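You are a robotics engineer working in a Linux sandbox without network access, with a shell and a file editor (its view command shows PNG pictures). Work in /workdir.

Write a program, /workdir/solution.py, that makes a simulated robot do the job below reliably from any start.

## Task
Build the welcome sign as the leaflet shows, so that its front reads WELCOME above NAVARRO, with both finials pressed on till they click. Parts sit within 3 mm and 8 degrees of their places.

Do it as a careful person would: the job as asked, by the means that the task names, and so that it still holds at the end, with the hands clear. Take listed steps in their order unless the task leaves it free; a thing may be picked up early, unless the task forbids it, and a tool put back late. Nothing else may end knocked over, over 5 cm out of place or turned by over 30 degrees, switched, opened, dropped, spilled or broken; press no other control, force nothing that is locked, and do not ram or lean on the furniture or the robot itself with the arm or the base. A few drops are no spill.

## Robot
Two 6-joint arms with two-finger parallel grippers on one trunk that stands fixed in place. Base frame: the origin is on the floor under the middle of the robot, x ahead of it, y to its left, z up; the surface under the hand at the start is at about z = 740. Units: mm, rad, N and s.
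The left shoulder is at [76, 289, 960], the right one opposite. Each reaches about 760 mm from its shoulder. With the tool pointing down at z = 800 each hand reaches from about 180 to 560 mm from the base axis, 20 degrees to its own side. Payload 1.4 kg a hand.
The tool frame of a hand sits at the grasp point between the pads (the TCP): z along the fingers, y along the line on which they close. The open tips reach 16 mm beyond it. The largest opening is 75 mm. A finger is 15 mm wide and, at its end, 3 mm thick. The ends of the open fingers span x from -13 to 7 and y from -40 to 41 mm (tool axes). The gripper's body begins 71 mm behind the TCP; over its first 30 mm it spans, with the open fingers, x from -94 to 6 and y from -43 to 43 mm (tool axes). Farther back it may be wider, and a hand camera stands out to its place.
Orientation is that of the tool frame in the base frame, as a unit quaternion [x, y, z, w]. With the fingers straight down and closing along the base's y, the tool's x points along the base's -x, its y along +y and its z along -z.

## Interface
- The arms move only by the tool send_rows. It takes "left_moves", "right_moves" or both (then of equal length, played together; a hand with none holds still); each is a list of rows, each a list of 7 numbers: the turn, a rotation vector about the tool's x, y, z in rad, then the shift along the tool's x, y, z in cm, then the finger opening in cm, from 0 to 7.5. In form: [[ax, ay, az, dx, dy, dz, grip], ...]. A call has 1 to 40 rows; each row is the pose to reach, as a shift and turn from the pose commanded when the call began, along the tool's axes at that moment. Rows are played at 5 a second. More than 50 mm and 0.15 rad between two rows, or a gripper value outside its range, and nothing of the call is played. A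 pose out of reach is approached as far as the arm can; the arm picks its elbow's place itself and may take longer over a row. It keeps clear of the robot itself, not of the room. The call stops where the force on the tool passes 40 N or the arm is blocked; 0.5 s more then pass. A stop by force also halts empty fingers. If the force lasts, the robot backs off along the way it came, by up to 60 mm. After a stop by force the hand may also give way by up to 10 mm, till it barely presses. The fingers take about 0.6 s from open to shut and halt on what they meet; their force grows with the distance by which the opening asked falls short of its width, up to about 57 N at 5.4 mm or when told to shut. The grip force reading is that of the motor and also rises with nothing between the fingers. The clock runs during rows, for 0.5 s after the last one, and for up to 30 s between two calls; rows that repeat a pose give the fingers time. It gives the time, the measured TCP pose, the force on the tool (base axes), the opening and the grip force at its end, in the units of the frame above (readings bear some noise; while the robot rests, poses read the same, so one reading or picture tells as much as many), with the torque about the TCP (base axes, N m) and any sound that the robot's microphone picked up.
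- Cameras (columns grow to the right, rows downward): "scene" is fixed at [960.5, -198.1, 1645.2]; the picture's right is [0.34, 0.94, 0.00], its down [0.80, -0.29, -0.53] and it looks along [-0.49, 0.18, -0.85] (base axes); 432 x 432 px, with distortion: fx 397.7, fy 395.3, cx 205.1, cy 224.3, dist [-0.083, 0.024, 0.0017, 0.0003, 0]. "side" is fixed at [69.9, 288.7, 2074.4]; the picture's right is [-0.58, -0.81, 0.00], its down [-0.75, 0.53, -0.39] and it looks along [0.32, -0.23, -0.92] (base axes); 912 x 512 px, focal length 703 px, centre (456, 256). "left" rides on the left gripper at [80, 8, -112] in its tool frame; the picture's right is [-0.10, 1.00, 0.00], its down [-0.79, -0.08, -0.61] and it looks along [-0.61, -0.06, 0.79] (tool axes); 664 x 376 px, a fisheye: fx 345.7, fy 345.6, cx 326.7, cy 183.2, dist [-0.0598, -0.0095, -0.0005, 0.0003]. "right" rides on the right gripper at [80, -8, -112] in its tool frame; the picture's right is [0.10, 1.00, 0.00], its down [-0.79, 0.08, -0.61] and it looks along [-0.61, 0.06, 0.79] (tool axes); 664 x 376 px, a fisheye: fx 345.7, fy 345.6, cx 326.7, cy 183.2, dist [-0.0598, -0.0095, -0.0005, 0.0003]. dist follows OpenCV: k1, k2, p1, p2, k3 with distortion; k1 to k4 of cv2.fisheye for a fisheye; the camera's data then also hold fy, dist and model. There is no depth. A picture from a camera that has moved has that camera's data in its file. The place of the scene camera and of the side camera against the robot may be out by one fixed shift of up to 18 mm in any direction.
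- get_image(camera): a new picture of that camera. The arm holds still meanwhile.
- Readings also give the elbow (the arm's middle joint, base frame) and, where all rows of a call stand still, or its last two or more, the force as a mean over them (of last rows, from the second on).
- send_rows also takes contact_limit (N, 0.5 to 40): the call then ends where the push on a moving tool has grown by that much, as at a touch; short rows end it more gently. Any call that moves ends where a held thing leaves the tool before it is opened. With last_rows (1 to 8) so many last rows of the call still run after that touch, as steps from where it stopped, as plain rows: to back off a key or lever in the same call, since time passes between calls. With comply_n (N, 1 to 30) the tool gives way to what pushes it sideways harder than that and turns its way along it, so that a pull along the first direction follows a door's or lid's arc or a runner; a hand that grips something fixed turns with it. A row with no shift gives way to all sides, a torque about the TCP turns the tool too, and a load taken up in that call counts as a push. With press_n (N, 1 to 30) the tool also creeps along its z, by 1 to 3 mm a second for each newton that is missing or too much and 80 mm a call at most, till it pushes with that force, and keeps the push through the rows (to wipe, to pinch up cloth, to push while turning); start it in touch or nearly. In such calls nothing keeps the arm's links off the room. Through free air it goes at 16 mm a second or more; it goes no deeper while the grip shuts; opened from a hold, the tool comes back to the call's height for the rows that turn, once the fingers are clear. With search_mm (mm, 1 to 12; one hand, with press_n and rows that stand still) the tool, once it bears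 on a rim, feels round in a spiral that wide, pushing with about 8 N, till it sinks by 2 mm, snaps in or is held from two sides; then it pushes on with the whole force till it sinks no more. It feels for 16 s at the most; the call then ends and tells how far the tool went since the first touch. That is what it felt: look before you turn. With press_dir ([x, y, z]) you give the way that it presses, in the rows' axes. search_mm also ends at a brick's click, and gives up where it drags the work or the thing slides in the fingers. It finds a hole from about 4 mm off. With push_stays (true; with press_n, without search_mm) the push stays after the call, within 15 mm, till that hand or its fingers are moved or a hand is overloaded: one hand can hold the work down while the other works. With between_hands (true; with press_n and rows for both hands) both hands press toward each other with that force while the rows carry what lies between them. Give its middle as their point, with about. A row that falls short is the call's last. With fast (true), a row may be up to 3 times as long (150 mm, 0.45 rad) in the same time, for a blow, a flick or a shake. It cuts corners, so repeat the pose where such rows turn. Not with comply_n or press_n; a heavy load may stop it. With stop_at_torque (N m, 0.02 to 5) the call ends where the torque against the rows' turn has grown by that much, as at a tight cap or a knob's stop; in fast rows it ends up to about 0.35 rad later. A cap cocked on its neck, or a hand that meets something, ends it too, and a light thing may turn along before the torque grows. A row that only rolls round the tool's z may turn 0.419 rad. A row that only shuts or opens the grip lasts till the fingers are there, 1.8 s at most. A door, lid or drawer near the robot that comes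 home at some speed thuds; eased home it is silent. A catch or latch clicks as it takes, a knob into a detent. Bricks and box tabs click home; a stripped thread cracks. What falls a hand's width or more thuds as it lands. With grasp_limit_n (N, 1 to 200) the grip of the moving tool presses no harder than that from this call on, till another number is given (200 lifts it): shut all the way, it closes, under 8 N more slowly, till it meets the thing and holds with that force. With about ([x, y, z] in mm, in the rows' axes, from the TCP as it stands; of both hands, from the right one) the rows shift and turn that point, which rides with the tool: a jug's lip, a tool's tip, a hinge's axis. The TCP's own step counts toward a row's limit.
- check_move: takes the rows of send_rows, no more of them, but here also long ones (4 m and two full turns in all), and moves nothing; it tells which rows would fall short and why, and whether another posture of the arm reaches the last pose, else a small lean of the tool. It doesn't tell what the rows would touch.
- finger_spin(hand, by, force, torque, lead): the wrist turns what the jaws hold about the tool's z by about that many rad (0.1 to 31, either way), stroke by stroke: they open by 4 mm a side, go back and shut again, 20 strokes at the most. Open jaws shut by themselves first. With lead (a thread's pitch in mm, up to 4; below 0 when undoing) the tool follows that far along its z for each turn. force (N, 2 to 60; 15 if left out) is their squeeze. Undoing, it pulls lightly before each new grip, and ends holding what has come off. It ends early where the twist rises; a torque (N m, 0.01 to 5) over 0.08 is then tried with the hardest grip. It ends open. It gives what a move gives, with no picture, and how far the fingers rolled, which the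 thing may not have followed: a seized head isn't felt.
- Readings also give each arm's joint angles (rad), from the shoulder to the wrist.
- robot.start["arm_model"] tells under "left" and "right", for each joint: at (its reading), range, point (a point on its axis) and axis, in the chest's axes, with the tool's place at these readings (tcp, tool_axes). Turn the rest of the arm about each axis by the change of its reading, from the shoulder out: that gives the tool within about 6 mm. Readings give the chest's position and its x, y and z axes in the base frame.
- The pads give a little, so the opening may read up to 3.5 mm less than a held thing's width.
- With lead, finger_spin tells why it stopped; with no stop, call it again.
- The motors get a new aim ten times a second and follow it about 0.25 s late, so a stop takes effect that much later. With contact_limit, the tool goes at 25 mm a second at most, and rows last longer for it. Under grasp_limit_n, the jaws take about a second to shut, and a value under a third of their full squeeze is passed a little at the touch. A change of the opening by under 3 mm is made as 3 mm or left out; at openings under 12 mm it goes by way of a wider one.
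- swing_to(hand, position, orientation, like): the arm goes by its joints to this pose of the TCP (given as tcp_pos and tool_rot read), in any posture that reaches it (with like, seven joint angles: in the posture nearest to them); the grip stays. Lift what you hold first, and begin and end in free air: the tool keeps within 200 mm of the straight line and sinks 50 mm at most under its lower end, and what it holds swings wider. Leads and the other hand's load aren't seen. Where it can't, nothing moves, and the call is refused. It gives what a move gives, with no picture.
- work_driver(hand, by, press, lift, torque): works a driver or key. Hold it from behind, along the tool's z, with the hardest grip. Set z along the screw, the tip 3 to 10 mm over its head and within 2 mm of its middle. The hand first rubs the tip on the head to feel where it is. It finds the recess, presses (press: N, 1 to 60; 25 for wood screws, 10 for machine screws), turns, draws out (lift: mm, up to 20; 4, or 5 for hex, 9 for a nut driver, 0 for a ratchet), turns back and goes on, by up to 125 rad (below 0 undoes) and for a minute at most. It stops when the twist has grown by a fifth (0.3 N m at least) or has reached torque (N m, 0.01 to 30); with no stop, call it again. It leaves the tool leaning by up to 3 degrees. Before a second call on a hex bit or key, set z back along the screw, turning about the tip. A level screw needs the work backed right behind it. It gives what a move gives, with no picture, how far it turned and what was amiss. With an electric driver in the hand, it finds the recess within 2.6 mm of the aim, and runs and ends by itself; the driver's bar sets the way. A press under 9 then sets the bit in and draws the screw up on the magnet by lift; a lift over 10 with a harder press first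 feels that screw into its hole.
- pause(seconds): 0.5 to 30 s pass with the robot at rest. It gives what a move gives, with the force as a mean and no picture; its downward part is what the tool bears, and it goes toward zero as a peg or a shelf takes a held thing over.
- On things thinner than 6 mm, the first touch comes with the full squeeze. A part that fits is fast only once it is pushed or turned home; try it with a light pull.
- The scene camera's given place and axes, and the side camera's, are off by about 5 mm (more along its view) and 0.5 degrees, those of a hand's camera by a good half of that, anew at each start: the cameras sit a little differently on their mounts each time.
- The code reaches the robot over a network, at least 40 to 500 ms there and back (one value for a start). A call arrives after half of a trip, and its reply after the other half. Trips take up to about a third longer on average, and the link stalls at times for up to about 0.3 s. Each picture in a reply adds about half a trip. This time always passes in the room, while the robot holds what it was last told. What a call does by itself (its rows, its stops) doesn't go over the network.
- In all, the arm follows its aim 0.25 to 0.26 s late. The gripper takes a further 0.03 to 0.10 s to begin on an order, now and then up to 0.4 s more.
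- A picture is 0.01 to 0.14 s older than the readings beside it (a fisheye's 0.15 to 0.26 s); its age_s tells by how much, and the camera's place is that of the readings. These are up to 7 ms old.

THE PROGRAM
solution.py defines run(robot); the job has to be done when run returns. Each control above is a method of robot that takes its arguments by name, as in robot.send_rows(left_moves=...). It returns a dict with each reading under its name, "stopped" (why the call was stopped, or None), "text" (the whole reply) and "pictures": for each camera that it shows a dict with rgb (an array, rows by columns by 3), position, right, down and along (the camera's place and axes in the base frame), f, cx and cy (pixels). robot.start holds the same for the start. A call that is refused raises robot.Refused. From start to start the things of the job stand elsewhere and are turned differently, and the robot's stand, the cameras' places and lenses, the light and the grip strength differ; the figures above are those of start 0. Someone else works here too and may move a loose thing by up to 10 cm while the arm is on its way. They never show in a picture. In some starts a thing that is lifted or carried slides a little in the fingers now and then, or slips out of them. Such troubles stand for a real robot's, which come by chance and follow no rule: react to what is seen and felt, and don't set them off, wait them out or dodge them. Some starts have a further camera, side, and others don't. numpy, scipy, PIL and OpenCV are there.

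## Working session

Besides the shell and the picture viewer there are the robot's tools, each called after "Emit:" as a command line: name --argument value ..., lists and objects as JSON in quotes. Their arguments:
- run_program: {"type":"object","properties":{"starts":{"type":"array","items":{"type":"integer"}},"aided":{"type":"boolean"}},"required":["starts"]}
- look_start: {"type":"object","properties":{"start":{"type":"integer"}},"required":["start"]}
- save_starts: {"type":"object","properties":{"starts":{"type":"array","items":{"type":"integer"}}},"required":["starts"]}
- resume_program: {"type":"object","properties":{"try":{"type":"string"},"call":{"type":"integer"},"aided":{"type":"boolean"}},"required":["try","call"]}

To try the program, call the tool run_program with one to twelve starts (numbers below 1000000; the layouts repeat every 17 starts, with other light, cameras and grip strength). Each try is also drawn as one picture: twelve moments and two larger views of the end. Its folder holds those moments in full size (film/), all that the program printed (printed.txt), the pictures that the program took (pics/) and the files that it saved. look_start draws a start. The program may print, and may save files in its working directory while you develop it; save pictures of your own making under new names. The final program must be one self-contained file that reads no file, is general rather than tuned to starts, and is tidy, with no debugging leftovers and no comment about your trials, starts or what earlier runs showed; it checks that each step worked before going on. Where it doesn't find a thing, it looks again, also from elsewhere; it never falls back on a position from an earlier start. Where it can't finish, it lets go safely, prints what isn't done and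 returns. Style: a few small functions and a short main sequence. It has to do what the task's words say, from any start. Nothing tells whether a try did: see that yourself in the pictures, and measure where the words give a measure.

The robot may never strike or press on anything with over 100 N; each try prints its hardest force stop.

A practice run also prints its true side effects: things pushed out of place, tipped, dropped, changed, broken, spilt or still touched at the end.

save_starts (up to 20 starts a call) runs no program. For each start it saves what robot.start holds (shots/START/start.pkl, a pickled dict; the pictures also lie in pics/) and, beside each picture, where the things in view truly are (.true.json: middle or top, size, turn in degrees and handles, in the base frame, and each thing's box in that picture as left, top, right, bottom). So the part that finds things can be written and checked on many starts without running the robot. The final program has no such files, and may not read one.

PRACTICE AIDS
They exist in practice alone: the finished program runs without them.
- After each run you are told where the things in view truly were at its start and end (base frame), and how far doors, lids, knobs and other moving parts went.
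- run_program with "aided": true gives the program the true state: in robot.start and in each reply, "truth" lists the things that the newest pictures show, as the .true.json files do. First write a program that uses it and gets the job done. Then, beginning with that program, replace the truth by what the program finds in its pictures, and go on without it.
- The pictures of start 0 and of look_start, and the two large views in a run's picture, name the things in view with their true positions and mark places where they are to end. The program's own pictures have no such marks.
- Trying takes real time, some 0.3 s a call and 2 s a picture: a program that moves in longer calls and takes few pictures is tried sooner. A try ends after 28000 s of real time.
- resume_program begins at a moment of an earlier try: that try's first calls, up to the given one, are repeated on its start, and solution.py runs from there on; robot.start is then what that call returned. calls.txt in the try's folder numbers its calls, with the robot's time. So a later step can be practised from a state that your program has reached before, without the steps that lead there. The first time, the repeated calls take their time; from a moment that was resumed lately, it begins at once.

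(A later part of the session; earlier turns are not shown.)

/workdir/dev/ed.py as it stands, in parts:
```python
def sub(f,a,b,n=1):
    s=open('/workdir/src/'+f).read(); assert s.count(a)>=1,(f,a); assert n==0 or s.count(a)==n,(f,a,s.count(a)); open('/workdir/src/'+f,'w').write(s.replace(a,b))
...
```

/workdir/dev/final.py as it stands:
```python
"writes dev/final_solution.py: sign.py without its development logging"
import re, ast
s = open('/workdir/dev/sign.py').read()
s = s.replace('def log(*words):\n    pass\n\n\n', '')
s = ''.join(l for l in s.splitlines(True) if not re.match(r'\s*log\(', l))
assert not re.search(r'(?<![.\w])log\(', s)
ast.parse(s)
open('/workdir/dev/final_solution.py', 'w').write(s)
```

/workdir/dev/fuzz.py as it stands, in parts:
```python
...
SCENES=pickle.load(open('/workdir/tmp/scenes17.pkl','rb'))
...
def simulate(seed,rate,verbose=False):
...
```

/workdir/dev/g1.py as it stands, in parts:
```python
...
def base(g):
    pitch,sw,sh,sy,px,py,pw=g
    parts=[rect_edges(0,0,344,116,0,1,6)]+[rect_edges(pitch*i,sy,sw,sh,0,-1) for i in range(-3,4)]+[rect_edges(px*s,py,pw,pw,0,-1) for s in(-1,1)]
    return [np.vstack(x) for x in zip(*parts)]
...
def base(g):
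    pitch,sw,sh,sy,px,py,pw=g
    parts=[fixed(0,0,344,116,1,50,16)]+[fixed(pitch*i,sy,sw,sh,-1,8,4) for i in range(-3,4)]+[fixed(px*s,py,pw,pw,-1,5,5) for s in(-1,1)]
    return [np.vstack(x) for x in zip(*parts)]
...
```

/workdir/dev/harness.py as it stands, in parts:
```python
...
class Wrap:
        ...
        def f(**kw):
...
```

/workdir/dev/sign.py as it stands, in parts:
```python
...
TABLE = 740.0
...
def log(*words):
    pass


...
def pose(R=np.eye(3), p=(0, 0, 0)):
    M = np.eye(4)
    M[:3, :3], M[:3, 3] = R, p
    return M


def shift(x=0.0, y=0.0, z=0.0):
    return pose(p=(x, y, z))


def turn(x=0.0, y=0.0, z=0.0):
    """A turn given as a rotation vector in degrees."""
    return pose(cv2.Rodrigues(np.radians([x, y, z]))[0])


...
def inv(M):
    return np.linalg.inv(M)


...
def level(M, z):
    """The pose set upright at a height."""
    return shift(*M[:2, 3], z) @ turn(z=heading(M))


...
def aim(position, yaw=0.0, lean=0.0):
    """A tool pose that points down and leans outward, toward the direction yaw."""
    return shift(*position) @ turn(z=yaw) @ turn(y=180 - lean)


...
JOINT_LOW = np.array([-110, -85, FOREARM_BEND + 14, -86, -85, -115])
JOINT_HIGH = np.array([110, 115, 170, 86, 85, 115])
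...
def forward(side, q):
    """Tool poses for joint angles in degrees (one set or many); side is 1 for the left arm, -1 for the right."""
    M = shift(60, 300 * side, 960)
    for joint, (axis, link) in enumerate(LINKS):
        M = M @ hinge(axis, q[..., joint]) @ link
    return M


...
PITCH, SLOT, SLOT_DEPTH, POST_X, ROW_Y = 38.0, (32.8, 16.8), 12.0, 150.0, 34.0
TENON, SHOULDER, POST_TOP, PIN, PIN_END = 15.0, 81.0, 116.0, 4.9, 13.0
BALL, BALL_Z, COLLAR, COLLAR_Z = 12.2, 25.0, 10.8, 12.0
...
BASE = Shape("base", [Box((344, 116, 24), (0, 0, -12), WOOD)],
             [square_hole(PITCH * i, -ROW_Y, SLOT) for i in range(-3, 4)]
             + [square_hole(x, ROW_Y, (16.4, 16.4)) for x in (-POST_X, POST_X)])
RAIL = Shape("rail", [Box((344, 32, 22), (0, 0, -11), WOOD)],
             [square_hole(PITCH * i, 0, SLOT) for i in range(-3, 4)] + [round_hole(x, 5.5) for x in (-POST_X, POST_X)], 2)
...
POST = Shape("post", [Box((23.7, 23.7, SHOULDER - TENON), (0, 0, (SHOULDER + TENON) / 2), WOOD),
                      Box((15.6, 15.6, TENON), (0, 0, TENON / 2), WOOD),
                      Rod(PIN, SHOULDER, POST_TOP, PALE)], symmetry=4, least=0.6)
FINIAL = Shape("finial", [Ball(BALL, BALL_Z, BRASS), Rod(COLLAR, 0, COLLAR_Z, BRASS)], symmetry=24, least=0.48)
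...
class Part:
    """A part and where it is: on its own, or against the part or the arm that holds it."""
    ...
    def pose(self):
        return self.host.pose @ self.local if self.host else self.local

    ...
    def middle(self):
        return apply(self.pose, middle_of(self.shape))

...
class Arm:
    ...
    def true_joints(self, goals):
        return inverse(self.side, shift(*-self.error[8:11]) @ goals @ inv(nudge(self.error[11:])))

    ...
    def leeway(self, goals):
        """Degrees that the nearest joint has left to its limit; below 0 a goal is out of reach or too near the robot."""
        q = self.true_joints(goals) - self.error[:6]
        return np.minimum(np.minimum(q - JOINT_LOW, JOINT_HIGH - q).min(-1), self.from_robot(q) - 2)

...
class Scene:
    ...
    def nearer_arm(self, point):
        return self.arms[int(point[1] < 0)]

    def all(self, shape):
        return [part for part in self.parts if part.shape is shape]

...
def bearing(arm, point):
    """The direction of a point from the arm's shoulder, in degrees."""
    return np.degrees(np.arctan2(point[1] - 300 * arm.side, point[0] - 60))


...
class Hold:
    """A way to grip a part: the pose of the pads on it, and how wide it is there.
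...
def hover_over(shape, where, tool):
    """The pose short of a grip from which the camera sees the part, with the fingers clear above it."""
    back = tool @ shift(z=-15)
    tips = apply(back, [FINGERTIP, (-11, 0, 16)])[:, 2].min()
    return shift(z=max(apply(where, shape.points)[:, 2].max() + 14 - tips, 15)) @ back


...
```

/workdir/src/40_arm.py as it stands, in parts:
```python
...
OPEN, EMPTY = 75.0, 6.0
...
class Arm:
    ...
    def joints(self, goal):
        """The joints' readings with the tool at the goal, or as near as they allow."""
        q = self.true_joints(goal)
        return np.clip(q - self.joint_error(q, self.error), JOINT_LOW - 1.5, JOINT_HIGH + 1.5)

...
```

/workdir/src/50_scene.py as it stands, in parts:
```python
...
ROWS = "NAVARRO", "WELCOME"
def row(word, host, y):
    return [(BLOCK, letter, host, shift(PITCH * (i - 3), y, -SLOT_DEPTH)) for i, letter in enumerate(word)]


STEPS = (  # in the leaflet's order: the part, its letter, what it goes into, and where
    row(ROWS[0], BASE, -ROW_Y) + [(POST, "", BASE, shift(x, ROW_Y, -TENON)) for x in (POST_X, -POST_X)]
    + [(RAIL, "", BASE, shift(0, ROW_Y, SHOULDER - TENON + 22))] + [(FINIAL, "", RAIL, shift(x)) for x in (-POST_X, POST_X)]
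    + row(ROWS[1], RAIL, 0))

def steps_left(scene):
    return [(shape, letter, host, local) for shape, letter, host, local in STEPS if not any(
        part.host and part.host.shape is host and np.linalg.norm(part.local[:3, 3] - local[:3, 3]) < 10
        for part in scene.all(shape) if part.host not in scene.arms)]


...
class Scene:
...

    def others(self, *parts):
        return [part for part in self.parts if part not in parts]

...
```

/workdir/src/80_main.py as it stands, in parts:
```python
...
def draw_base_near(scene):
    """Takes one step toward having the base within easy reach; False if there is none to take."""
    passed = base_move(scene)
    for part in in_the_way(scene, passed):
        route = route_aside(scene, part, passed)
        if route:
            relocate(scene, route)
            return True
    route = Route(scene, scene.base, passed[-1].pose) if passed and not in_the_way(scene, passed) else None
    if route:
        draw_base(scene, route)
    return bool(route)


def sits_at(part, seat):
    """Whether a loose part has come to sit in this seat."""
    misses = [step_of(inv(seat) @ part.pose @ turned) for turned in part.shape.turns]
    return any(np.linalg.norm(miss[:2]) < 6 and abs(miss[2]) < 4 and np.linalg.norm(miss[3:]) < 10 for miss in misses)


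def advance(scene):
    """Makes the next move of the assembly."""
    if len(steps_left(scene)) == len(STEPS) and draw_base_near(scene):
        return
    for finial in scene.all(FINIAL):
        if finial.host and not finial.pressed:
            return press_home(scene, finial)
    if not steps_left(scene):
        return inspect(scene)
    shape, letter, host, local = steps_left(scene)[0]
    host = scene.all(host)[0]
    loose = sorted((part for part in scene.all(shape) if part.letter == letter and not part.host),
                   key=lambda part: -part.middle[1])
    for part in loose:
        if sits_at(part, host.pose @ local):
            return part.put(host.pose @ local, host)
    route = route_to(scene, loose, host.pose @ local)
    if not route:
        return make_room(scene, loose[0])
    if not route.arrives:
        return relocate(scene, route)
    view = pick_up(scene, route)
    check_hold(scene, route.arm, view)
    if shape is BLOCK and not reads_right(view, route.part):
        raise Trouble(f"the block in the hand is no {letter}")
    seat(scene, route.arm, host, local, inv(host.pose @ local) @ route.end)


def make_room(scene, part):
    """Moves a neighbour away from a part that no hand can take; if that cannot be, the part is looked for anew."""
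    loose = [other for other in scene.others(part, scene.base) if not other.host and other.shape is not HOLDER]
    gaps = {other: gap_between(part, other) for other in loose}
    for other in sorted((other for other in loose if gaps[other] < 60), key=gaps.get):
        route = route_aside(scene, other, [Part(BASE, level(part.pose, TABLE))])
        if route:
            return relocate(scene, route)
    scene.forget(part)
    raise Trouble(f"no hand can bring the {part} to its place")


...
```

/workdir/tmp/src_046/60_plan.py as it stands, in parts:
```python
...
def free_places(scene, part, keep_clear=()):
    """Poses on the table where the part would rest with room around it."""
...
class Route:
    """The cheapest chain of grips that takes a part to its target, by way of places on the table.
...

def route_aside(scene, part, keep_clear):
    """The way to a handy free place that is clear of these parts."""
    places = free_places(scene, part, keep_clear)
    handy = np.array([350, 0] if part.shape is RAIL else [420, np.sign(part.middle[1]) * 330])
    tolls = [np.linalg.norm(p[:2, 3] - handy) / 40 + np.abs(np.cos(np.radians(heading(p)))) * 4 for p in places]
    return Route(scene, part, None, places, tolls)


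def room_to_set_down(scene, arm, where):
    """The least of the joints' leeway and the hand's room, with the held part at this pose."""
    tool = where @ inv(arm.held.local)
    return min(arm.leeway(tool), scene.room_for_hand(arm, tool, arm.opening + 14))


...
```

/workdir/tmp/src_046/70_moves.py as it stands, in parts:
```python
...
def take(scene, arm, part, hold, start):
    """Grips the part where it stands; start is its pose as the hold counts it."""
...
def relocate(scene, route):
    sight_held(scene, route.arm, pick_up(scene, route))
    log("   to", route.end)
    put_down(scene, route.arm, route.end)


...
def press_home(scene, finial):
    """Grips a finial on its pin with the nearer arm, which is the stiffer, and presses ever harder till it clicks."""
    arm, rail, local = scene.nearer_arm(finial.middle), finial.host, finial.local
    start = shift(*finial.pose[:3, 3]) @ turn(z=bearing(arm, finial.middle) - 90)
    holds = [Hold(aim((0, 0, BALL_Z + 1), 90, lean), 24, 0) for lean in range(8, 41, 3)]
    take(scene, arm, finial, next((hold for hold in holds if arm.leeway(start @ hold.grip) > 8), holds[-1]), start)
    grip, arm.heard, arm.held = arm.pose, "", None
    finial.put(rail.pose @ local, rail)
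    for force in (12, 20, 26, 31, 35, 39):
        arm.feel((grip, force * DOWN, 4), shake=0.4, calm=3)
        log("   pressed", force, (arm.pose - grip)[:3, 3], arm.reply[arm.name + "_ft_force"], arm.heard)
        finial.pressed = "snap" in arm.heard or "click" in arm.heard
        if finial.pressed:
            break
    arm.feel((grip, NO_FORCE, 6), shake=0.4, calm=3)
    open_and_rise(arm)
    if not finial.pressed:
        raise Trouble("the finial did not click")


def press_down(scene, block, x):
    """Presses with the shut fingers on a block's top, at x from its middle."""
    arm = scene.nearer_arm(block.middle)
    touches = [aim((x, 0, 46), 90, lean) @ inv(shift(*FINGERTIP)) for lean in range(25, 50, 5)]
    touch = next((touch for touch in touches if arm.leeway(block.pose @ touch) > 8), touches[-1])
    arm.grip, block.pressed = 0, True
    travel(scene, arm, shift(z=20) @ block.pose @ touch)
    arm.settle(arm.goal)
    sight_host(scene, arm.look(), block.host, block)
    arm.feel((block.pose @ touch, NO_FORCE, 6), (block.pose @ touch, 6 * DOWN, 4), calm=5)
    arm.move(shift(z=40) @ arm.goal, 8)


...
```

```bash
cd /workdir; cat src/40_arm.py; grep -v ' built ' tmp/fz_a.txt tmp/fz_b.txt | cut -c1-250; ps aux | grep fuzz | head
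```

```text
# ---------------------------------------------------------------- the arms

OPEN, EMPTY = 75.0, 6.0
STIFFNESS = np.array([80, 80, 80, 10, 10, 10])  # N m for each rad by which a joint is commanded past where it stands
STICTION = np.array([0.4, 0.55, -0.55, 1, 1, 1])  # degrees of shaking that free the joints of their friction
ERROR_DOUBT = np.array([0.7, 1, 1.5, 2.5, 2, 2] + [0.4, 0.4] + [10, 6, 4] + [1, 1, 1, 0.4, 0.4, 0.4])
NO_FORCE = np.zeros(3)


def camera_of(picture):
    axes = np.array([picture["right"], picture["down"], picture["along"]]).T
    return pose(Rotation.from_matrix(axes).as_matrix(), picture["position"])


def from_robot(tools, mount):
    """The room that the hand and its camera have to the robot's stand and shoulders."""
    x, y, z = np.moveaxis([(tools @ spot)[..., :3, 3] for spot in (mount, shift(-44, 0, -80))], -1, 0)
    camera, gripper = np.hypot(np.maximum(x - 160, 0), np.maximum(z - 843, 0))
    return np.min([camera - 30, gripper - 98, np.hypot(x[0] - 60, np.abs(y[0]) - 300) - 110, tools[..., 0, 3] - 192], axis=0)


def eased(count):
    share = np.arange(1, count + 1) / count
    return share * share * (3 - 2 * share)


def row_count(start, goal, pace):
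    step = step_of(inv(start) @ goal)
    return int(1.5 * max(np.linalg.norm(step[:3]) / pace, np.linalg.norm(step[3:]) / min(pace / 2, 7))) + 1


class Arm:
    """One arm with its camera. All its poses are true ones, corrected by the calibration."""

    def __init__(self, robot, name, side):
        self.robot, self.name, self.side = robot, name, side
        self.error, self.droop, self.strain, self.heard = np.zeros(len(ERROR_DOUBT)), np.zeros(6), 0, ""
        self.note(robot.start)
        picture = robot.start["pictures"][name]
        self.given_mount = self.mount = inv(self.read) @ camera_of(picture)
        self.table = table_colour(picture["rgb"])
        self.command, self.goal, self.grip = self.read, self.pose, OPEN
        self.held, self.hold, self.width = None, None, 0.0
        self.rest, self.ahead = aim((280, 420 * side, 955), 0, 5), aim((420, 300 * side, 965), 0, 15)

    def note(self, reply):
        self.reply = reply
        self.read = pose(Rotation.from_quat(reply[self.name + "_tool_rot"]).as_matrix(), reply[self.name + "_tcp_pos"])
        self.pose = self.corrected(self.read, self.error)
        self.opening = reply[self.name + "_gripper_width"]
        self.heard += str(reply.get("heard", ""))

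    @staticmethod
    def joint_error(q, error):
        """Offsets of the joints and their sag under the arm's weight."""
        return error[:6] + [0, error[6] * np.sin(np.radians(q[1])), 0, error[7] * np.sin(np.radians(q[1:4].sum())), 0, 0]

    def corrected(self, read, error):
        q = inverse(self.side, read)
        true = forward(self.side, q + self.joint_error(q, error)) @ inv(forward(self.side, q)) @ read
        return shift(*error[8:11]) @ true @ nudge(error[11:])

    def true_joints(self, goals):
        return inverse(self.side, shift(*-self.error[8:11]) @ goals @ inv(nudge(self.error[11:])))

    def joints(self, goal):
        """The joints' readings with the tool at the goal, or as near as they allow."""
        q = self.true_joints(goal)
        return np.clip(q - self.joint_error(q, self.error), JOINT_LOW - 1.5, JOINT_HIGH + 1.5)

    def tool_at(self, q):
        return self.corrected(forward(self.side, q), self.error)

    def from_robot(self, q):
        """The room to the robot's body at these joint readings, both as it is read and as it truly is."""
        true = shift(*self.error[8:11]) @ forward(self.side, q + self.error[:6])
        return np.minimum(from_robot(forward(self.side, q), self.given_mount), from_robot(true, self.mount) + 5)

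    def too_near(self, angles):
        """Whether a way, given as joint angles, takes the hand nearer to the robot than it may come."""
        return self.from_robot(np.array(angles)).min() < min(self.from_robot(inverse(self.side, self.read)) - 6, -8)

    def leeway(self, goals):
        """Degrees that the nearest joint has left to its limit; below 0 a goal is out of reach or too near the robot."""
        q = self.true_joints(goals) - self.error[:6]
        return np.minimum(np.minimum(q - JOINT_LOW, JOINT_HIGH - q).min(-1), self.from_robot(q) - 2)

    def give(self, q, force, lever=NO_FORCE):
        """Degrees by which the soft joints give when the tool pushes with a force (N) at a lever from the TCP."""
        here = forward(self.side, q)
        moves = [forward(self.side, q + np.degrees(1e-4) * joint) @ inv(here) for joint in np.eye(6)]
        point = here[:3, 3] + lever
        return np.degrees([(apply(move, point) - point) @ force / 0.1 for move in moves] / STIFFNESS)

    def call(self, control, **arguments):
        try:
            return getattr(self.robot, control)(**arguments)
        except self.robot.Refused as refusal:
            self.goal = self.corrected(self.command, self.error)
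            raise Trouble(f"{control} was refused: {refusal}") from refusal

    def look(self):
        picture = self.call("get_image", camera=self.name)["pictures"][self.name]
        read = camera_of(picture) @ inv(self.given_mount)
        view = View(picture, self.corrected(read, self.error) @ self.mount, self.table, self.mount, self.opening)
        view.read, self.read, self.pose = read, read, view.tool
        return view

    def anchor(self):
        """Commands the arm outright, in free air, since rows count from the last commanded pose."""
        self.note(self.call("swing_to", hand=self.name, position=self.command[:3, 3].tolist(),
                            orientation=Rotation.from_matrix(self.command[:3, :3]).as_quat().tolist()))

    def play(self, angles):
        """Plays joint angles, one set a row."""
        if self.too_near(angles):
            self.goal = self.corrected(self.command, self.error)
            raise Trouble(f"the {self.name} hand would come too near the robot")
        self.strain = 0
        commands = in_small_steps(self.command, [forward(self.side, q + self.droop) for q in angles])
        for first in range(0, len(commands), 40):
            steps = [step_of(inv(self.command) @ command) for command in commands[first:first + 40]]
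            rows = [[*np.radians(s[3:]).tolist(), *(s[:3] / 10).tolist(), float(self.grip) / 10] for s in steps]
            self.note(self.call("send_rows", **{self.name + "_moves": rows}))
            self.command = commands[first:first + 40][-1]
            if self.reply["stopped"] or "out of reach" in self.reply["text"]:
                short, self.command = np.linalg.norm((self.command - self.read)[:3, 3]), self.read
                if self.reply["stopped"] or short > 12:
                    self.goal = self.pose
                    raise Trouble(self.reply["stopped"] or f"the {self.name} arm fell short of its goal")
        if self.held and self.opening < self.width - 4:
            self.width = self.opening
            raise Trouble(f"the {self.held} has slipped")

    def move(self, goal, pace=40.0):
        """Moves the tool along a straight line, by about pace mm a row at most."""
        angles = [self.joints(blend(self.goal, goal, share)) for share in eased(row_count(self.goal, goal, pace))]
        self.goal = goal
        self.play(angles + angles[-1:])

    def way_over(self, goal, height):
        """Joint angles, row by row, that take the tool up to a height, across, and down to the goal."""
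        stops = [self.goal, *(shift(z=max(height - M[2, 3], 0)) @ M for M in (self.goal, goal)), goal]
        corners = np.array([self.joints(stop) for stop in stops])
        lengths = [max(np.linalg.norm(a[:3, 3] - b[:3, 3]) / pace, np.abs(qa - qb).max() / 7) + 1e-3
                   for a, b, qa, qb, pace in zip(stops, stops[1:], corners, corners[1:], (25, 42, 25))]
        along = eased(int(1.5 * sum(lengths)) + 1) * sum(lengths)
        return np.array([np.interp(along, np.cumsum([0] + lengths), joint) for joint in corners.T]).T

    def swing(self, goal, height=0):
        """Moves the tool across with all joints turning evenly, at a height or as low as its ends lie."""
        angles, self.goal = self.way_over(goal, height), goal
        self.play([*angles, angles[-1]])

    def feel(self, *steps, lever=NO_FORCE, shake=0.7, calm=10):
        """Goes through steps of (goal, force, rows), shaking the joints so that friction bends neither way nor force."""
        angles, start, strain = [], self.goal, self.strain
        for goal, force, count in steps:
            give = self.give(self.joints(goal), force, lever)
            angles += [self.joints(blend(start, goal, t)) + strain + (give - strain) * t
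                       for t in np.arange(1, count + 1) / count]
            start, strain = goal, give
        sizes = np.r_[np.full(len(angles), shake), np.linspace(shake, 0, calm + 1)]
        angles, self.goal = angles + angles[-1:] * (calm + 1), start
        self.play([q + STICTION * size * (-1) ** (i // 2) for i, (q, size) in enumerate(zip(angles, sizes))])
        self.strain = strain

    def settle(self, goal):
        """Brings the tool to a goal in free air as exactly as can be, and learns how far the arm droops there."""
        for _ in range(3):
            self.feel((goal, NO_FORCE, row_count(self.goal, goal, 12)))
            log("   settled", goal[:3, 3] - self.pose[:3, 3], self.droop)
            miss = np.linalg.norm(goal[:3, 3] - self.pose[:3, 3])
            if miss > 16:
                self.droop, self.goal = np.zeros(6), self.pose
                raise Trouble(f"the {self.name} hand is held up")
            self.droop = np.clip(self.droop + 0.65 * (self.joints(goal) - inverse(self.side, self.read)), -2.5, 2.5)
            if miss < 2.5:
                return

        self.grip = opening
        self.play([self.joints(self.goal)] * 4)


def in_small_steps(start, commands):
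    """The commands with rows put in wherever a step would be too long for one."""
    rows = []
    for command in commands:
        step = step_of(inv(start) @ command)
        count = int(max(np.linalg.norm(step[:3]) / 48, np.linalg.norm(step[3:]) / 8)) + 1
        rows += [blend(start, command, (i + 1) / count) for i in range(count)]
        start = command
    return rows
tmp/fz_a.txt:8 STUCK the right hand is held up takes 36 base [445. 124.] -94 21s {'the right hand is held up': 21}
tmp/fz_a.txt:15 STUCK no hand can bring the letter W to its place takes 20 base [440.  -0.] -90 50s {'forgot letter W': 20, 'no hand can bring the letter W to its place': 20}
tmp/fz_a.txt:20 STUCK the left hand is held up takes 36 base [475.   3.] -97 21s {'the left hand is held up': 21}
tmp/fz_a.txt:21 STUCK no hand can bring the letter M to its place takes 25 base [440.  20.] -90 60s {'forgot letter M': 21, 'no hand can bring the letter M to its place': 21}
tmp/fz_a.txt:44 STUCK the left hand is held up takes 35 base [455. -13.] -103 39s {'the left hand is held up': 20}
tmp/fz_b.txt:105 STUCK no hand can bring the letter W to its place takes 22 base [440.  -0.] -90 49s {'forgot letter W': 18, 'no hand can bring the letter W to its place': 18}
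tmp/fz_b.txt:113 STUCK the right hand is held up takes 37 base [453.   4.] -78 22s {'the right hand is held up': 19}
tmp/fz_b.txt:118 STUCK no hand can bring the finial to its place takes 19 base [440.  60.] -90 33s {'forgot finial': 19, 'no hand can bring the finial to its place': 19}
tmp/fz_b.txt:127 STUCK the right hand is held up takes 39 base [457. -22.] -75 23s {'the right hand is held up': 20}
agent    10369  0.0  0.0   4320  2656 ?        S    12:28   0:00 grep fuzz
```

```bash
cd /workdir/dev; kill -- -$(cat /tmp/bash_jobs.1000/c167e6f6baf8/pid) 2>/dev/null; pkill -f fuzz.py; ls ../tmp/fz*.pkl; cat harness.py; cat build.sh; cat ed.py; cat > t80.py <<'E'
from harness import *
for seed in (8,20,44,113,127):
    try: scene=pickle.load(open(f'/workdir/tmp/fz{seed}.pkl','rb'))
    except Exception as e: print(seed,e); continue
    finial=[f for f in scene.all(FINIAL) if f.host and not f.pressed][0]
    arm=scene.nearer_arm(finial.middle)
    start = shift(*finial.pose[:3, 3]) @ turn(z=bearing(arm, finial.middle) - 90)
    holds = [Hold(aim((0, 0, BALL_Z + 1), 90, lean), 24, 0) for lean in range(8, 41, 3)]
    print(seed,finial.middle.round(),arm.name)
    print(' grip',np.round([arm.leeway(start@h.grip) for h in holds]))
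    print(' hover',np.round([arm.leeway(hover_over(FINIAL,start,start@h.grip)) for h in holds]))
    print(' q',arm.true_joints(hover_over(FINIAL,start,start@holds[0].grip)).round(),JOINT_LOW,JOINT_HIGH)
E
python3 t80.py
```

```text
../tmp/fz105.pkl
../tmp/fz113.pkl
../tmp/fz118.pkl
../tmp/fz127.pkl
../tmp/fz15.pkl
../tmp/fz20.pkl
../tmp/fz21.pkl
../tmp/fz8.pkl
"development wrapper: logging, call counting, saved views"
import sys; sys.path.insert(0,'/workdir/dev')
from dbg import *
import os
class Wrap:
    def __init__(s,robot,n=0): s._r=robot; s.start=robot.start; s.Refused=robot.Refused; s.n=n; s.t=0; s.truth=robot.start.get('truth')
    def __getstate__(s): return {'n':s.n}
    def __getattr__(s,name):
        if name.startswith('_'): raise AttributeError(name)
        def f(**kw):
            s.n+=1
            try: r=getattr(s._r,name)(**kw)
            except s.Refused as e: print(f'[{s.n}] REFUSED',name,e); raise
            s.t=r.get('t',s.t); s.truth=r.get('truth',s.truth)
            extra={k:v for k,v in r.items() if k not in KNOWN and 'allow a turn' not in k and 'mean force' not in k}
            extra={k:v for k,v in extra.items() if not k.startswith('stop')}
            if r['stopped'] or extra: print(f'[{s.n}] {name} stopped={str(r["stopped"])[:110]} {str(extra)[:170]}')
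            return r
        return f
KNOWN={'stopped','text','t','pictures','taken','truth','chest position','chest axes'}|{h+k for h in('left','right') for k in ('_tcp_pos','_tool_rot','_ft_force','_wrist_torque','_gripper_width','_finger_force','_joint angles','_elbow')}
W=None
def fmt(w):
    if isinstance(w,np.ndarray) and w.shape==(4,4): return f'{w[:3,3].round(1)}/{heading(w):.1f}/{tilt(w):.1f}'
    if isinstance(w,(float,np.floating)): return f'{w:.2f}'
    return str(w)
def log(*w): print(f'[{W.n} {W.t:.0f}s]',*map(fmt,w),flush=True)
def setup(robot,n=0):
    global W
    W=Wrap(robot,n); sign.log=log
    old=Arm.look; os.makedirs('views',exist_ok=True)
    def look(arm):
        v=old(arm); v.n=W.n
        pickle.dump(dict(camera=v.camera,table=arm.table,mount=arm.mount,opening=arm.opening,name=arm.name,read=v.read),open(f'views/{W.n:03d}.pkl','wb')); return v
    Arm.look=look
    return W
def save(name,obj): pickle.dump((W.n,obj),open(f'{name}.pkl','wb')); log('saved',name)
def restore(path,robot):
    n,obj=pickle.load(open(path,'rb')); w=setup(robot,n); return w,obj
import traceback
def checkpoints():
    "saves the scene before each task step as sNNN.pkl (NNN = call number)"
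    for name in ('advance',):
        def wrap(f,name=name):
            def g(scene):
                pickle.dump((W.n,scene),open(f's{W.n:04d}.pkl','wb')); log('==',name,len(steps_left(scene)))
                if len(steps_left(scene))<=STOP[0]: raise Stuck('stop for dev')
                return f(scene)
            return g
        setattr(sign,name,wrap(getattr(sign,name)))
STOP=[-1]
def resumed(robot,run,n):
    w,scene=restore(f'/workdir/runs/{run}/s{n:04d}.pkl',robot)
    for a in scene.arms: a.robot=w; a.strain=getattr(a,'strain',0); a.heard=''
    scene.tried=[]; scene.finished=False
    for a in scene.arms: a.width=getattr(a,"width",0)
    for p in scene.parts: p.pressed=getattr(p,'pressed',getattr(p,'clicked',False))
    checkpoints(); return w,scene
def quiet(f,*a):
    "prints to a file only; the last lines go to the reply"
    import contextlib
    with open('log.txt','w',buffering=1) as out, contextlib.redirect_stdout(out):
        try: f(*a)
        except Stuck as e: print('STUCK',e)
        except Exception: traceback.print_exc(file=out)
    L=open('log.txt').read().splitlines()
    print('\n'.join(l[:150] for l in [l for l in L[:-2] if 'TROUBLE' in l or 'not done' in l][-8:]+L[-2:]))

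def drops(plan,seed=0):
    "dev only: lets go of the held part at a random moment of its carry; plan(part, count of lifts) says when"
    rng=np.random.default_rng(seed); old=Arm.play; state={'held':None,'rows':None,'n':0}
    def play(arm,angles):
        if arm.held is not state['held'] and (arm.held or arm is state.get('arm')):
            state.update(held=arm.held,arm=arm,rows=None)
            if arm.held and arm.held.shape is not BASE:
                state['n']+=1; state['rows']=plan(arm.held,state['n'],rng)
        if arm.held and state['rows'] is not None:
            k=state['rows']
            if k>=len(angles): state['rows']-=len(angles)
            else:
                state['rows']=None; part=arm.held
                if k>1: old(arm,angles[:k-1])
                arm.grip=arm.opening+6; arm.held=None
                old(arm,angles[max(k-1,0):k+2]); log('DEV DROP',part,part.pose)
                arm.grip=0; old(arm,[angles[min(k+1,len(angles)-1)]]*3); arm.held=part; arm.goal=arm.corrected(arm.command,arm.error)
                raise Trouble('dev drop')
        return old(arm,angles)
    Arm.play=play
#!/bin/bash
cd /workdir/src; python3 - <<'PY'
import glob
open('/workdir/dev/sign.py','w').write('\n\n'.join(open(f).read().strip('\n')+'\n' for f in sorted(glob.glob('[0-9]*.py'))))
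PY
python3 /workdir/dev/final.py
def sub(f,a,b,n=1):
    s=open('/workdir/src/'+f).read(); assert s.count(a)>=1,(f,a); assert n==0 or s.count(a)==n,(f,a,s.count(a)); open('/workdir/src/'+f,'w').write(s.replace(a,b))
def between(f,a,b,new):
    s=open('/workdir/src/'+f).read(); i=s.index(a); j=s.index(b,i) if b else len(s); open('/workdir/src/'+f,'w').write(s[:i]+new+s[j:])
8 [468. -28. 879.] right
 grip [10. 19. 25. 32. 38. 43. 49. 54. 60. 65. 70.]
 hover [-6. 11. 18. 25. 31. 37. 42. 48. 53. 58. 64.]
 q [34. 62. 22. 88. -0.  0.] [-110.    -85.     27.76  -86.    -85.   -115.  ] [110 115 170  86  85 115]
20 [525. 148. 879.] left
 grip [ 9. 18. 24. 31. 37. 42. 48. 53. 59. 64. 70.]
 hover [-9.  9. 17. 24. 30. 36. 41. 47. 52. 58. 63.]
 q [-18.  64.  19.  89.  -0.   0.] [-110.    -85.     27.76  -86.    -85.   -115.  ] [110 115 170  86  85 115]
44 [Errno 2] No such file or directory: '/workdir/tmp/fz44.pkl'
113 [ 518. -135.  879.] right
 grip [ 9. 17. 24. 30. 36. 42. 47. 53. 58. 64. 69.]
 hover [-6.  9. 17. 23. 29. 35. 41. 46. 52. 57. 62.]
 q [20. 63. 22. 88.  0. -0.] [-110.    -85.     27.76  -86.    -85.   -115.  ] [110 115 170  86  85 115]
127 [ 530. -158.  879.] right
 grip [10. 19. 25. 32. 38. 43. 49. 54. 60. 65. 70.]
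 hover [-6. 11. 18. 25. 31. 37. 42. 48. 53. 58. 64.]
 q [17. 62. 23. 87. -0.  0.] [-110.    -85.     27.76  -86.    -85.   -115.  ] [110 115 170  86  85 115]
```

```bash
cd /workdir/dev; head -30 ../src/10_geometry.py; sed -n 1,226p ../src/20_parts.py
```

```text
"""Builds the welcome sign: WELCOME on the rail above NAVARRO on the base.

The arms first calibrate themselves on the sign's base. Every part is then found by fitting
its edges in the hand cameras, before it is taken, while it is held and after it is let go.
Lengths are in mm, poses are 4 x 4 matrices in the robot's base frame.
"""
import contextlib
import copy
import functools
import itertools

import cv2
import numpy as np
from scipy.optimize import least_squares, linear_sum_assignment
from scipy.spatial.transform import Rotation

cv2.setNumThreads(1)

TABLE = 740.0
DICE = np.random.default_rng(0)


class Trouble(Exception):
    """A step did not work out, and is worth another try."""


class Stuck(Exception):
    """The job cannot be taken further."""


# ---------------------------------------------------------------- the parts

OUTLINE, CREASE, HOLE = range(3)
WHITE, WOOD, PALE, BRASS, GREEN, BLACK = range(6)
PITCH, SLOT, SLOT_DEPTH, POST_X, ROW_Y = 38.0, (32.8, 16.8), 12.0, 150.0, 34.0
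TENON, SHOULDER, POST_TOP, PIN, PIN_END = 15.0, 81.0, 116.0, 4.9, 13.0
BALL, BALL_Z, COLLAR, COLLAR_Z = 12.2, 25.0, 10.8, 12.0
FINGER = ((16, -2, 3), (0, -15, 5.7), (-11, -22, 7.6), (-45, -45, 23), (-72, -70, 36))  # z, back edge's x, thickness


def edge_rows(points, along, inward, kind, colour):
    """Edge samples as rows: point, direction, way into the face beside it, kind, colour of that face."""
    rows = np.empty((len(points), 11))
    rows[:, :3], rows[:, 3:6], rows[:, 6:9], rows[:, 9], rows[:, 10] = points, along, inward, kind, colour
    return rows


def line(a, b, inward, kind, colour, gap=3.0):
    a, b = np.array(a, float), np.array(b, float)
    length = np.linalg.norm(b - a)
    share = np.linspace(1.5 / length, 1 - 1.5 / length, int(np.clip(length / gap, 3, 45)))
    return edge_rows(a + share[:, None] * (b - a), (b - a) / length, inward, kind, colour)


def circle(count):
    angle = np.arange(count) * 2 * np.pi / count
    return np.c_[np.cos(angle), np.sin(angle), 0 * angle], np.c_[-np.sin(angle), np.cos(angle), 0 * angle]


def skin(centre, half, gap):
    """Points on the surface of a box."""
    grid = np.array(list(itertools.product(*(np.linspace(-1, 1, int(2 * h / gap) + 2) for h in half))))
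    return centre + grid[np.abs(grid).max(1) == 1] * half


def outside(beyond):
    """The distance from a solid, given how far points lie beyond its faces along each axis; below 0 within it."""
    return np.linalg.norm(np.maximum(beyond, 0), axis=-1) + np.minimum(beyond.max(-1), 0)


class Box:
    def __init__(self, size, centre, colour):
        self.half, self.centre, self.colour = np.array(size) / 2, np.array(centre, float), colour
        self.points = skin(self.centre, self.half, 14)

    def distances(self, points):
        return outside(np.abs(points - self.centre) - self.half)

    def edges(self, eye):
        rows = []
        for (i, j), si, sj in itertools.product(((0, 1), (0, 2), (1, 2)), (-1, 1), (-1, 1)):
            one, other, along = np.eye(3)[i] * si, np.eye(3)[j] * sj, np.eye(3)[3 - i - j] * self.half
            middle = self.centre + (one + other) * self.half
            facing = unit(eye - middle) @ np.c_[one, other]
            if facing.max() > 0 and not 0 < facing.min() < 0.08:
                inward = -other if facing[0] > facing[1] else -one
                rows.append(line(middle - along, middle + along, inward, int(facing.min() > 0), self.colour))
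        return np.vstack(rows)


class Rod:
    """A cylinder along z."""

    def __init__(self, radius, low, high, colour):
        self.radius, self.colour = radius, colour
        self.half = np.array([0.7 * radius, 0.7 * radius, (high - low) / 2])
        self.centre = np.array([0, 0, (low + high) / 2])
        self.points = np.vstack([circle(8)[0] * radius + [0, 0, z] for z in np.linspace(low, high, 3)])

    def distances(self, points):
        x, y, z = np.moveaxis(points - self.centre, -1, 0)
        return outside(np.stack([np.hypot(x, y) - self.radius, np.abs(z) - self.half[2]], -1))

    def edges(self, eye):
        eye, up = eye - self.centre, self.half * [0, 0, 1]
        out, along = circle(20)
        near = (unit(eye - out * self.radius) * out).sum(1)
        rows = []
        for end in (-up, up):
            cap_seen = (eye - end) @ end > 0
            keep = (near < -0.2) if cap_seen else (near > 0.2)
            inward = -out[keep] if cap_seen else -unit(end)
            rows.append(edge_rows(self.centre + end + out[keep] * self.radius, along[keep], inward, OUTLINE, self.colour))
        spread = np.arccos(min(self.radius / max(np.hypot(*eye[:2]), 1e-6), 1))
        for angle in np.arctan2(eye[1], eye[0]) + np.array([-spread, spread]):
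            rim = np.array([np.cos(angle), np.sin(angle), 0]) * self.radius
            rows.append(line(self.centre + rim - up, self.centre + rim + up, -unit(rim), OUTLINE, self.colour, 2))
        return np.vstack(rows)


class Ball:
    def __init__(self, radius, z, colour):
        self.radius, self.colour = radius, colour
        self.half, self.centre = np.full(3, 0.62 * radius), np.array([0, 0, z])
        self.points = self.centre + unit(skin(0, np.ones(3), 2)) * radius

    def distances(self, points):
        return np.linalg.norm(points - self.centre, axis=-1) - self.radius

    def edges(self, eye):
        way = unit(eye - self.centre)
        first = unit(np.cross(way, [0.3, 0.5, 0.8]))
        out, along = (v @ np.array([first, np.cross(way, first), way]) for v in circle(48))
        return edge_rows(self.centre + out * self.radius, along, -out, OUTLINE, self.colour)[out[:, 2] > -0.33]


def square_hole(x, y, size):
    corners = np.array([(-1, -1, 0), (1, -1, 0), (1, 1, 0), (-1, 1, 0)]) * [*size, 0] / 2 + [x, y, 0]
    return np.vstack([line(a, b, unit((a + b) / 2 - [x, y, 0]), HOLE, WOOD)
                      for a, b in zip(corners, np.roll(corners, -1, 0))])


def round_hole(x, radius):
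    out, along = circle(16)
    return edge_rows(out * radius + [x, 0, 0], along, out, HOLE, WOOD)


class Shape:
    """A part's solids and the holes in its top. x runs along the rows, y to the sign's back, z up.

    A picture of the part shows at least the share least of its edges.
    """

    def __init__(self, name, solids, holes=(), symmetry=1, least=0.58):
        self.name, self.solids, self.holes, self.least = name, solids, list(holes), least
        self.points = np.vstack([solid.points for solid in solids])
        self.turns = np.array([turn(z=360 * i / symmetry) for i in range(symmetry)])

    def edges(self, eye):
        return np.vstack([solid.edges(eye) for solid in self.solids] + (self.holes if eye[2] > 0 else []))


class Fingers:
    """The outer edges and the ends of the wide open fingers, in the tool frame."""
    solids = []

    def edges(self, eye):
        rows = []
        for s in (-1, 1):
            end, knee, root = np.array([(6.5, 40.5, 15), (6.7, 45, -11.3), (7.1, 50.8, -26)]) * [1, s, 1]
            rows += [line(end, knee, [0, -s, 0], OUTLINE, BLACK, 1.5), line(knee, root, [0, -s, 0], OUTLINE, BLACK, 1.5),
                     edge_rows(np.tile([6.5, 38.3 * s, 16], (4, 1)), [0, 1, 0], [0, 0, -1], OUTLINE, BLACK)]
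        return np.vstack(rows)


BASE = Shape("base", [Box((344, 116, 24), (0, 0, -12), WOOD)],
             [square_hole(PITCH * i, -ROW_Y, SLOT) for i in range(-3, 4)]
             + [square_hole(x, ROW_Y, (16.4, 16.4)) for x in (-POST_X, POST_X)])
RAIL = Shape("rail", [Box((344, 32, 22), (0, 0, -11), WOOD)],
             [square_hole(PITCH * i, 0, SLOT) for i in range(-3, 4)] + [round_hole(x, 5.5) for x in (-POST_X, POST_X)], 2)
BLOCK = Shape("letter", [Box((31.8, 15.8, 45.8), (0, 0, 23), WHITE)])
POST = Shape("post", [Box((23.7, 23.7, SHOULDER - TENON), (0, 0, (SHOULDER + TENON) / 2), WOOD),
                      Box((15.6, 15.6, TENON), (0, 0, TENON / 2), WOOD),
                      Rod(PIN, SHOULDER, POST_TOP, PALE)], symmetry=4, least=0.6)
FINIAL = Shape("finial", [Ball(BALL, BALL_Z, BRASS), Rod(COLLAR, 0, COLLAR_Z, BRASS)], symmetry=24, least=0.48)
HOLDER = Shape("holder", [Box((140, 70, 24), (0, 0, 12), PALE)])


class Part:
    """A part and where it is: on its own, or against the part or the arm that holds it."""

    def __init__(self, shape, where, scores=None):
        self.shape, self.scores, self.letter, self.pressed, self.support = shape, scores, "", False, 0
        self.put(where)

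    def put(self, where, host=None):
        self.host, self.local = host, inv(host.pose) @ where if host else where

    @property
    def pose(self):
        return self.host.pose @ self.local if self.host else self.local

    @property
    def middle(self):
        return apply(self.pose, middle_of(self.shape))

    def along_with(self, shape, where):
        """The part as it would stand if the one of that shape, in which it may sit, stood at this pose."""
        rider = copy.copy(self)
        if isinstance(self.host, Part):
            rider.host = Part(shape, where) if self.host.shape.name == shape.name else self.host.along_with(shape, where)
        return rider

    def __str__(self):
        return f"{self.shape.name} {self.letter}".strip()


def middle_of(shape):
    return shape.solids[0].centre if shape.solids else np.zeros(3)


def blocked(points, eye, parts):
    """Which of the points are hidden from the eye by these parts."""
    hidden = np.zeros(len(points), bool)
    for part in parts:
        into = inv(part.pose)
        start, way = apply(into, eye), (points - eye) @ into[:3, :3].T + 1e-9
        for solid in part.shape.solids:
            ends = (solid.centre - start + np.array([[[-1]], [[1]]]) * (solid.half - 0.3)) / way
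            enter, leave = ends.min(0).max(1), ends.max(0).min(1)
            hidden |= (enter < leave) & (enter < 1) & (leave > 0)
    return hidden


def distances(points, part):
    """How far each of the points lies outside a part."""
    local = apply(inv(part.pose), points)
    return np.min([solid.distances(local) for solid in part.shape.solids], axis=0)


def together(host, riders):
    """The shape of a part along with others that sit squarely in it."""
    solids = list(host.shape.solids)
    for part in riders:
        for solid in map(copy.copy, part.shape.solids):
            solid.centre = solid.centre + (inv(host.pose) @ part.pose)[:3, 3]
            solids.append(solid)
    holes = [hole for hole in host.shape.holes
             if all(distances(apply(host.pose, hole[:, :3]), part).min() > 3 for part in riders)]
    return Shape(host.shape.name, solids, holes, least=0.52) if riders else host.shape


def resting(shape, facing=np.eye(4)):
    """The pose of a part that rests on the origin, turned that way."""
    points = apply(facing, shape.points)
    return shift(*-(points.min(0) + points.max(0))[:2] / 2, -points[:, 2].min()) @ facing
```

```bash
cd /workdir/dev; python3 - <<'E'
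from ed import *
# A
sub('40_arm.py','''    def give(self, q, force''','''    def ease(self, *goals):
        """The leeway at the hardest of these goals, as far as more of it is of use."""
        return min(self.leeway(np.array(goals)).min(), 8)

    def give(self, q, force''')
sub('70_moves.py','''    take(scene, arm, finial, next((hold for hold in holds if arm.leeway(start @ hold.grip) > 8), holds[-1]), start)
''','''    hold = max(holds, key=lambda hold: arm.ease(start @ hold.grip, hover_over(FINIAL, start, start @ hold.grip)))
    take(scene, arm, finial, hold, start)
''')
sub('70_moves.py','''    touch = next((touch for touch in touches if arm.leeway(block.pose @ touch) > 8), touches[-1])
''','''    touch = max(touches, key=lambda touch: arm.ease(block.pose @ touch, shift(z=20) @ block.pose @ touch))
''')
# B
sub('50_scene.py','''STEPS = (  # in''','''RAIL_SEAT = shift(0, ROW_Y, SHOULDER - TENON + 22)
STEPS = (  # in''')
sub('50_scene.py','''    + [(RAIL, "", BASE, shift(0, ROW_Y, SHOULDER - TENON + 22))] + [(FINIAL, "", RAIL, shift(x)) for x in (-POST_X, POST_X)]
    + row(ROWS[1], RAIL, 0))''','''    + [(RAIL, "", BASE, RAIL_SEAT)] + [(FINIAL, "", RAIL, shift(x)) for x in (-POST_X, POST_X)] + row(ROWS[1], RAIL, 0))''')
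sub('50_scene.py','''    def others(self, *parts):''','''    def loose(self, shape, letter):
        """The parts of a kind that are not yet in the sign, from left to right."""
        return sorted((part for part in self.all(shape) if part.letter == letter and not part.host),
                      key=lambda part: -part.middle[1])

    def behind_sign(self, where):
        return (inv(self.base.pose) @ where)[1, 3] > 60

    def others(self, *parts):''')
sub('60_plan.py','''def route_aside(scene, part, keep_clear):
    """The way to a handy free place that is clear of these parts."""
    places = free_places(scene, part, keep_clear)
''','''def route_aside(scene, part, places):
    """The way to a handy one of these places."""
''')
sub('60_plan.py','''def room_to_set_down(''','''def shut_in(scene):
    """The loose parts behind the sign that would be hard to get at when their turn comes, for what is built before them."""
    later, built = copy.copy(scene), [part for part in scene.parts if part.host or part is scene.base]
    for shape, letter, host, local in steps_left(scene):
        for part in scene.loose(shape, letter):
            later.parts = built + [part]
            if shape is not POST and scene.behind_sign(part.pose):
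                log("   behind", part, part.pose, Route(later, part, None, [part.pose]).total)
                if Route(later, part, None, [part.pose]).total > 45:
                    yield part
        built.append(Part(shape, scene.base.pose @ (RAIL_SEAT @ local if host is RAIL else local)))


def room_to_set_down(''')
sub('80_main.py','route_aside(scene, part, passed)','route_aside(scene, part, free_places(scene, part, passed))')
sub('80_main.py','route_aside(scene, other, [Part(BASE, level(part.pose, TABLE))])','route_aside(scene, other, free_places(scene, other, [Part(BASE, level(part.pose, TABLE))]))')
sub('80_main.py','''def sits_at(''','''def fetch_from_behind(scene):
    """Brings forward one part that the growing sign would shut in; False if there is none to bring."""
    for part in shut_in(scene):
        route = route_aside(scene, part, [where for where in free_places(scene, part) if not scene.behind_sign(where)])
        if route:
            relocate(scene, route)
            return True
    return False


def sits_at(''')
sub('80_main.py','''    host = scene.all(host)[0]
    loose = sorted((part for part in scene.all(shape) if part.letter == letter and not part.host),
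                   key=lambda part: -part.middle[1])
''','''    if shape is POST and fetch_from_behind(scene):
        return
    host, loose = scene.all(host)[0], scene.loose(shape, letter)
''')
E
./build.sh; cat > real17.py <<'E'
"the planner on the 17 real layouts with the mock robot"
import fuzz
from fuzz import *
import io,contextlib
def layout(seed):
    scene=copy.deepcopy(SCENES[seed%17]); scene.tried=[]; scene.finished=False
    for p in scene.parts: p.pressed=False
    for a in scene.arms: a.ahead=aim((420,300*a.side,965),0,15); a.goal=a.pose=a.rest; a.read=a.command=forward(a.side,a.joints(a.rest)); a.droop=np.zeros(6); a.heard=''; a.grip=a.opening=OPEN
    return scene
fuzz.layout=layout
for seed in range(int(sys.argv[1]),int(sys.argv[2])):
    buf=io.StringIO()
    with contextlib.redirect_stdout(buf): simulate(seed,float(sys.argv[3]),True)
    L=buf.getvalue().splitlines()
    print(L[-1]); print('\n'.join(sorted({l for l in L if 'behind' in l})),flush=True)
E
export OMP_NUM_THREADS=1 OPENBLAS_NUM_THREADS=1; (python3 real17.py 0 9 0 > ../tmp/r_a.txt 2>&1 &  python3 real17.py 9 17 0 > ../tmp/r_b.txt 2>&1; wait); cat ../tmp/r_a.txt ../tmp/r_b.txt
```

```text
0 built takes 26 base [440.   0.] -80 32s {}
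   behind finial [ 626.9 -253.7  740. ]/-89.8/0.0 16.41
   behind finial [ 657.3 -303.6  740. ]/-89.7/0.1 18.94
   behind letter E [509.1 341.1 739.8]/-91.2/0.3 14.94
   behind letter M [496.6 220.2 739.9]/-69.1/0.2 18.94
   behind letter W [ 597.  -321.   739.8]/-82.6/0.4 14.94
1 built takes 28 base [440.  -0.] -90 34s {}
   behind finial [ 642. -320.  740.]/-89.8/0.0 17.18
   behind finial [ 747.5 -160.7  739.9]/-149.9/0.0 24.22
   behind letter E [527.8 387.4 739.8]/-100.2/0.2 14.94
   behind letter M [620.8 265.2 739.7]/-115.5/0.2 14.94
   behind letter W [ 564.7 -344.9  739.8]/-111.8/0.3 14.94
2 built takes 27 base [440.   0.] -90 32s {}
   behind finial [ 611.  -239.1  740. ]/-89.3/0.1 15.00
   behind finial [ 674.  -355.2  740. ]/-179.6/0.1 18.94
   behind letter E [500.9 346.5 739.8]/-71.9/0.1 14.94
   behind letter W [ 562.6 -367.9  739.8]/-112.8/0.3 14.94
3 built takes 26 base [440. -20.] -100 27s {}
   behind finial [ 640.2 -347.1  739.9]/-90.0/0.1 17.48
   behind finial [ 657.3 -274.5  740. ]/-89.9/0.0 18.94
   behind letter W [ 572.1 -373.3  739.8]/-97.8/0.3 14.94
4 built takes 27 base [427. -17.] -93 33s {}
   behind finial [ 498.1 -352.4  739.9]/-179.7/0.1 14.94
   behind finial [ 543.2 -157.4  740. ]/-89.3/0.1 18.52
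   behind letter O [ 559.4 -358.1  739.9]/-51.7/0.1 14.94
5 built takes 29 base [440.  20.] -100 45s {}
   behind finial [ 655.8 -243.1  740.3]/-89.7/0.3 18.94
   behind finial [630.8 -97.7 739.7]/-90.0/0.0 18.94
   behind letter E [617.7 391.2 739.9]/-78.0/0.2 14.94
   behind letter L [ 529.8 -344.8  739.8]/-105.5/0.2 14.94
   behind letter M [667.7 294.2 739.7]/-75.9/0.3 16.94
   behind letter O [ 468.9 -336.6  739.8]/-89.8/0.1 14.94
   behind letter W [ 527.5 -289.9  739.8]/-55.1/0.2 14.94
6 built takes 28 base [440.  80.] -90 45s {}
   behind finial [ 555.  -231.6  739.9]/-159.8/0.1 14.94
   behind finial [ 611.4 -158.4  740. ]/-89.4/0.1 16.94
   behind letter E [ 563.6 -180.3  739.9]/-101.9/0.1 14.94
   behind letter E [592.1 353.  739.8]/-58.8/0.2 16.99
   behind letter M [535.  331.1 739.7]/-53.1/0.4 18.94
   behind letter O [ 575.5 -333.4  740. ]/-117.2/0.1 14.94
   behind letter W [ 604.1 -279.1  739.8]/-56.6/0.1 14.94
7 built takes 26 base [440.  -0.] -90 25s {}
   behind finial [ 585.1 -244.4  740. ]/-89.8/0.1 14.94
   behind finial [ 661.3 -288.   740. ]/-89.6/0.1 18.94
   behind letter O [ 626.4 -397.6  739.8]/-50.4/0.1 16.72
8 built takes 29 base [440.  -0.] -90 43s {}
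   behind finial [ 679.2 -278.9  739.9]/-89.9/0.0 18.94
   behind finial [ 687.6 -196.1  740. ]/-89.5/0.1 18.94
   behind letter E [544.5 403.4 739.8]/-79.3/0.3 14.94
   behind letter M [530.5 264.6 739.8]/-77.9/0.2 14.94
   behind letter O [ 546.8 -264.4  739.8]/-48.2/0.3 14.94
   behind letter W [ 564.  -325.1  739.8]/-128.2/0.1 14.94
9 built takes 25 base [460.   0.] -90 29s {}
   behind finial [ 596.6 -255.6  740. ]/-159.3/0.1 14.94
   behind finial [ 613.6 -184.7  740. ]/-89.9/0.1 16.94
   behind letter E [ 546.2 -199.3  739.9]/-116.3/0.0 18.94
   behind letter O [ 620.7 -335.9  739.8]/-73.5/0.2 14.94
10 built takes 29 base [440.  -0.] -90 45s {}
   behind finial [ 614.7 -185.7  739.9]/-90.1/0.0 16.03
   behind finial [ 719.8 -126.4  740.1]/-89.8/0.0 18.94
   behind letter E [ 553.4 -143.7  739.8]/-65.9/0.2 31.75
   behind letter O [ 528.7 -340.7  739.2]/-108.8/0.9 14.94
   behind letter W [ 564.6 -246.6  739.1]/-55.2/0.7 14.94
11 built takes 26 base [471. -72.] -90 43s {}
   behind finial [ 575.1 -332.7  739.9]/-89.3/0.2 14.94
   behind finial [ 608.5 -255.8  740. ]/-89.9/0.0 21.55
   behind letter M [566.5 162.3 739.8]/-91.9/0.3 20.34
12 built takes 27 base [440. -20.] -90 38s {}
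   behind finial [ 596.  -262.8  740. ]/-89.9/0.0 14.94
   behind finial [ 687.6 -363.8  740. ]/-89.8/0.1 18.94
   behind letter C [583.4 204.2 739.9]/-74.4/0.1 18.94
   behind letter L [ 566.  -446.8  739.7]/-94.3/0.3 14.94
   behind letter M [531.5 203.1 739.8]/-88.7/0.2 18.94
   behind letter O [ 526.8 -296.2  739.8]/-62.3/0.2 14.94
   behind letter W [ 647.5 -239.6  739.9]/-82.3/0.2 14.95
13 built takes 27 base [484.  96.] -90 43s {}
   behind finial [ 629.6 -147.7  740. ]/-119.8/0.0 18.53
   behind finial [604.8 -74.  740. ]/-89.8/0.0 22.97
   behind letter M [612.3 261.7 739.8]/-72.5/0.2 18.96
   behind letter O [ 610.8 -365.4  739.8]/-67.5/0.1 14.94
   behind letter W [ 608.4 -280.8  739.8]/-87.4/0.3 14.94
14 built takes 28 base [440.  40.] -90 38s {}
   behind finial [ 685.4 -170.   740. ]/-89.7/0.1 18.94
   behind finial [ 740.5 -201.8  740. ]/-90.2/0.0 21.81
   behind letter C [536.1 398.9 739.8]/-60.3/0.3 14.94
   behind letter L [ 514.4 -236.2  739.6]/-99.0/0.1 14.94
   behind letter O [ 522.6 -366.7  739.9]/-43.4/0.2 14.94
   behind letter W [ 533.4 -298.7  739.8]/-75.8/0.3 14.94
15 built takes 28 base [440. -20.] -90 33s {}
   behind finial [ 567.5 -289.5  740. ]/-89.4/0.1 14.94
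   behind finial [ 629.6 -350.9  740. ]/-90.0/0.0 16.94
   behind letter E [ 516.4 -367.8  739.9]/-74.0/0.2 14.94
16 built takes 28 base [440.  -0.] -90 36s {}
   behind finial [ 600.7 -237.   739.9]/-90.2/0.0 14.94
   behind finial [ 676.5 -331.4  740. ]/-179.7/0.1 18.94
   behind letter E [569.6 384.2 739.8]/-84.0/0.3 14.94
   behind letter W [ 614.5 -350.3  739.8]/-80.0/0.2 14.94
```

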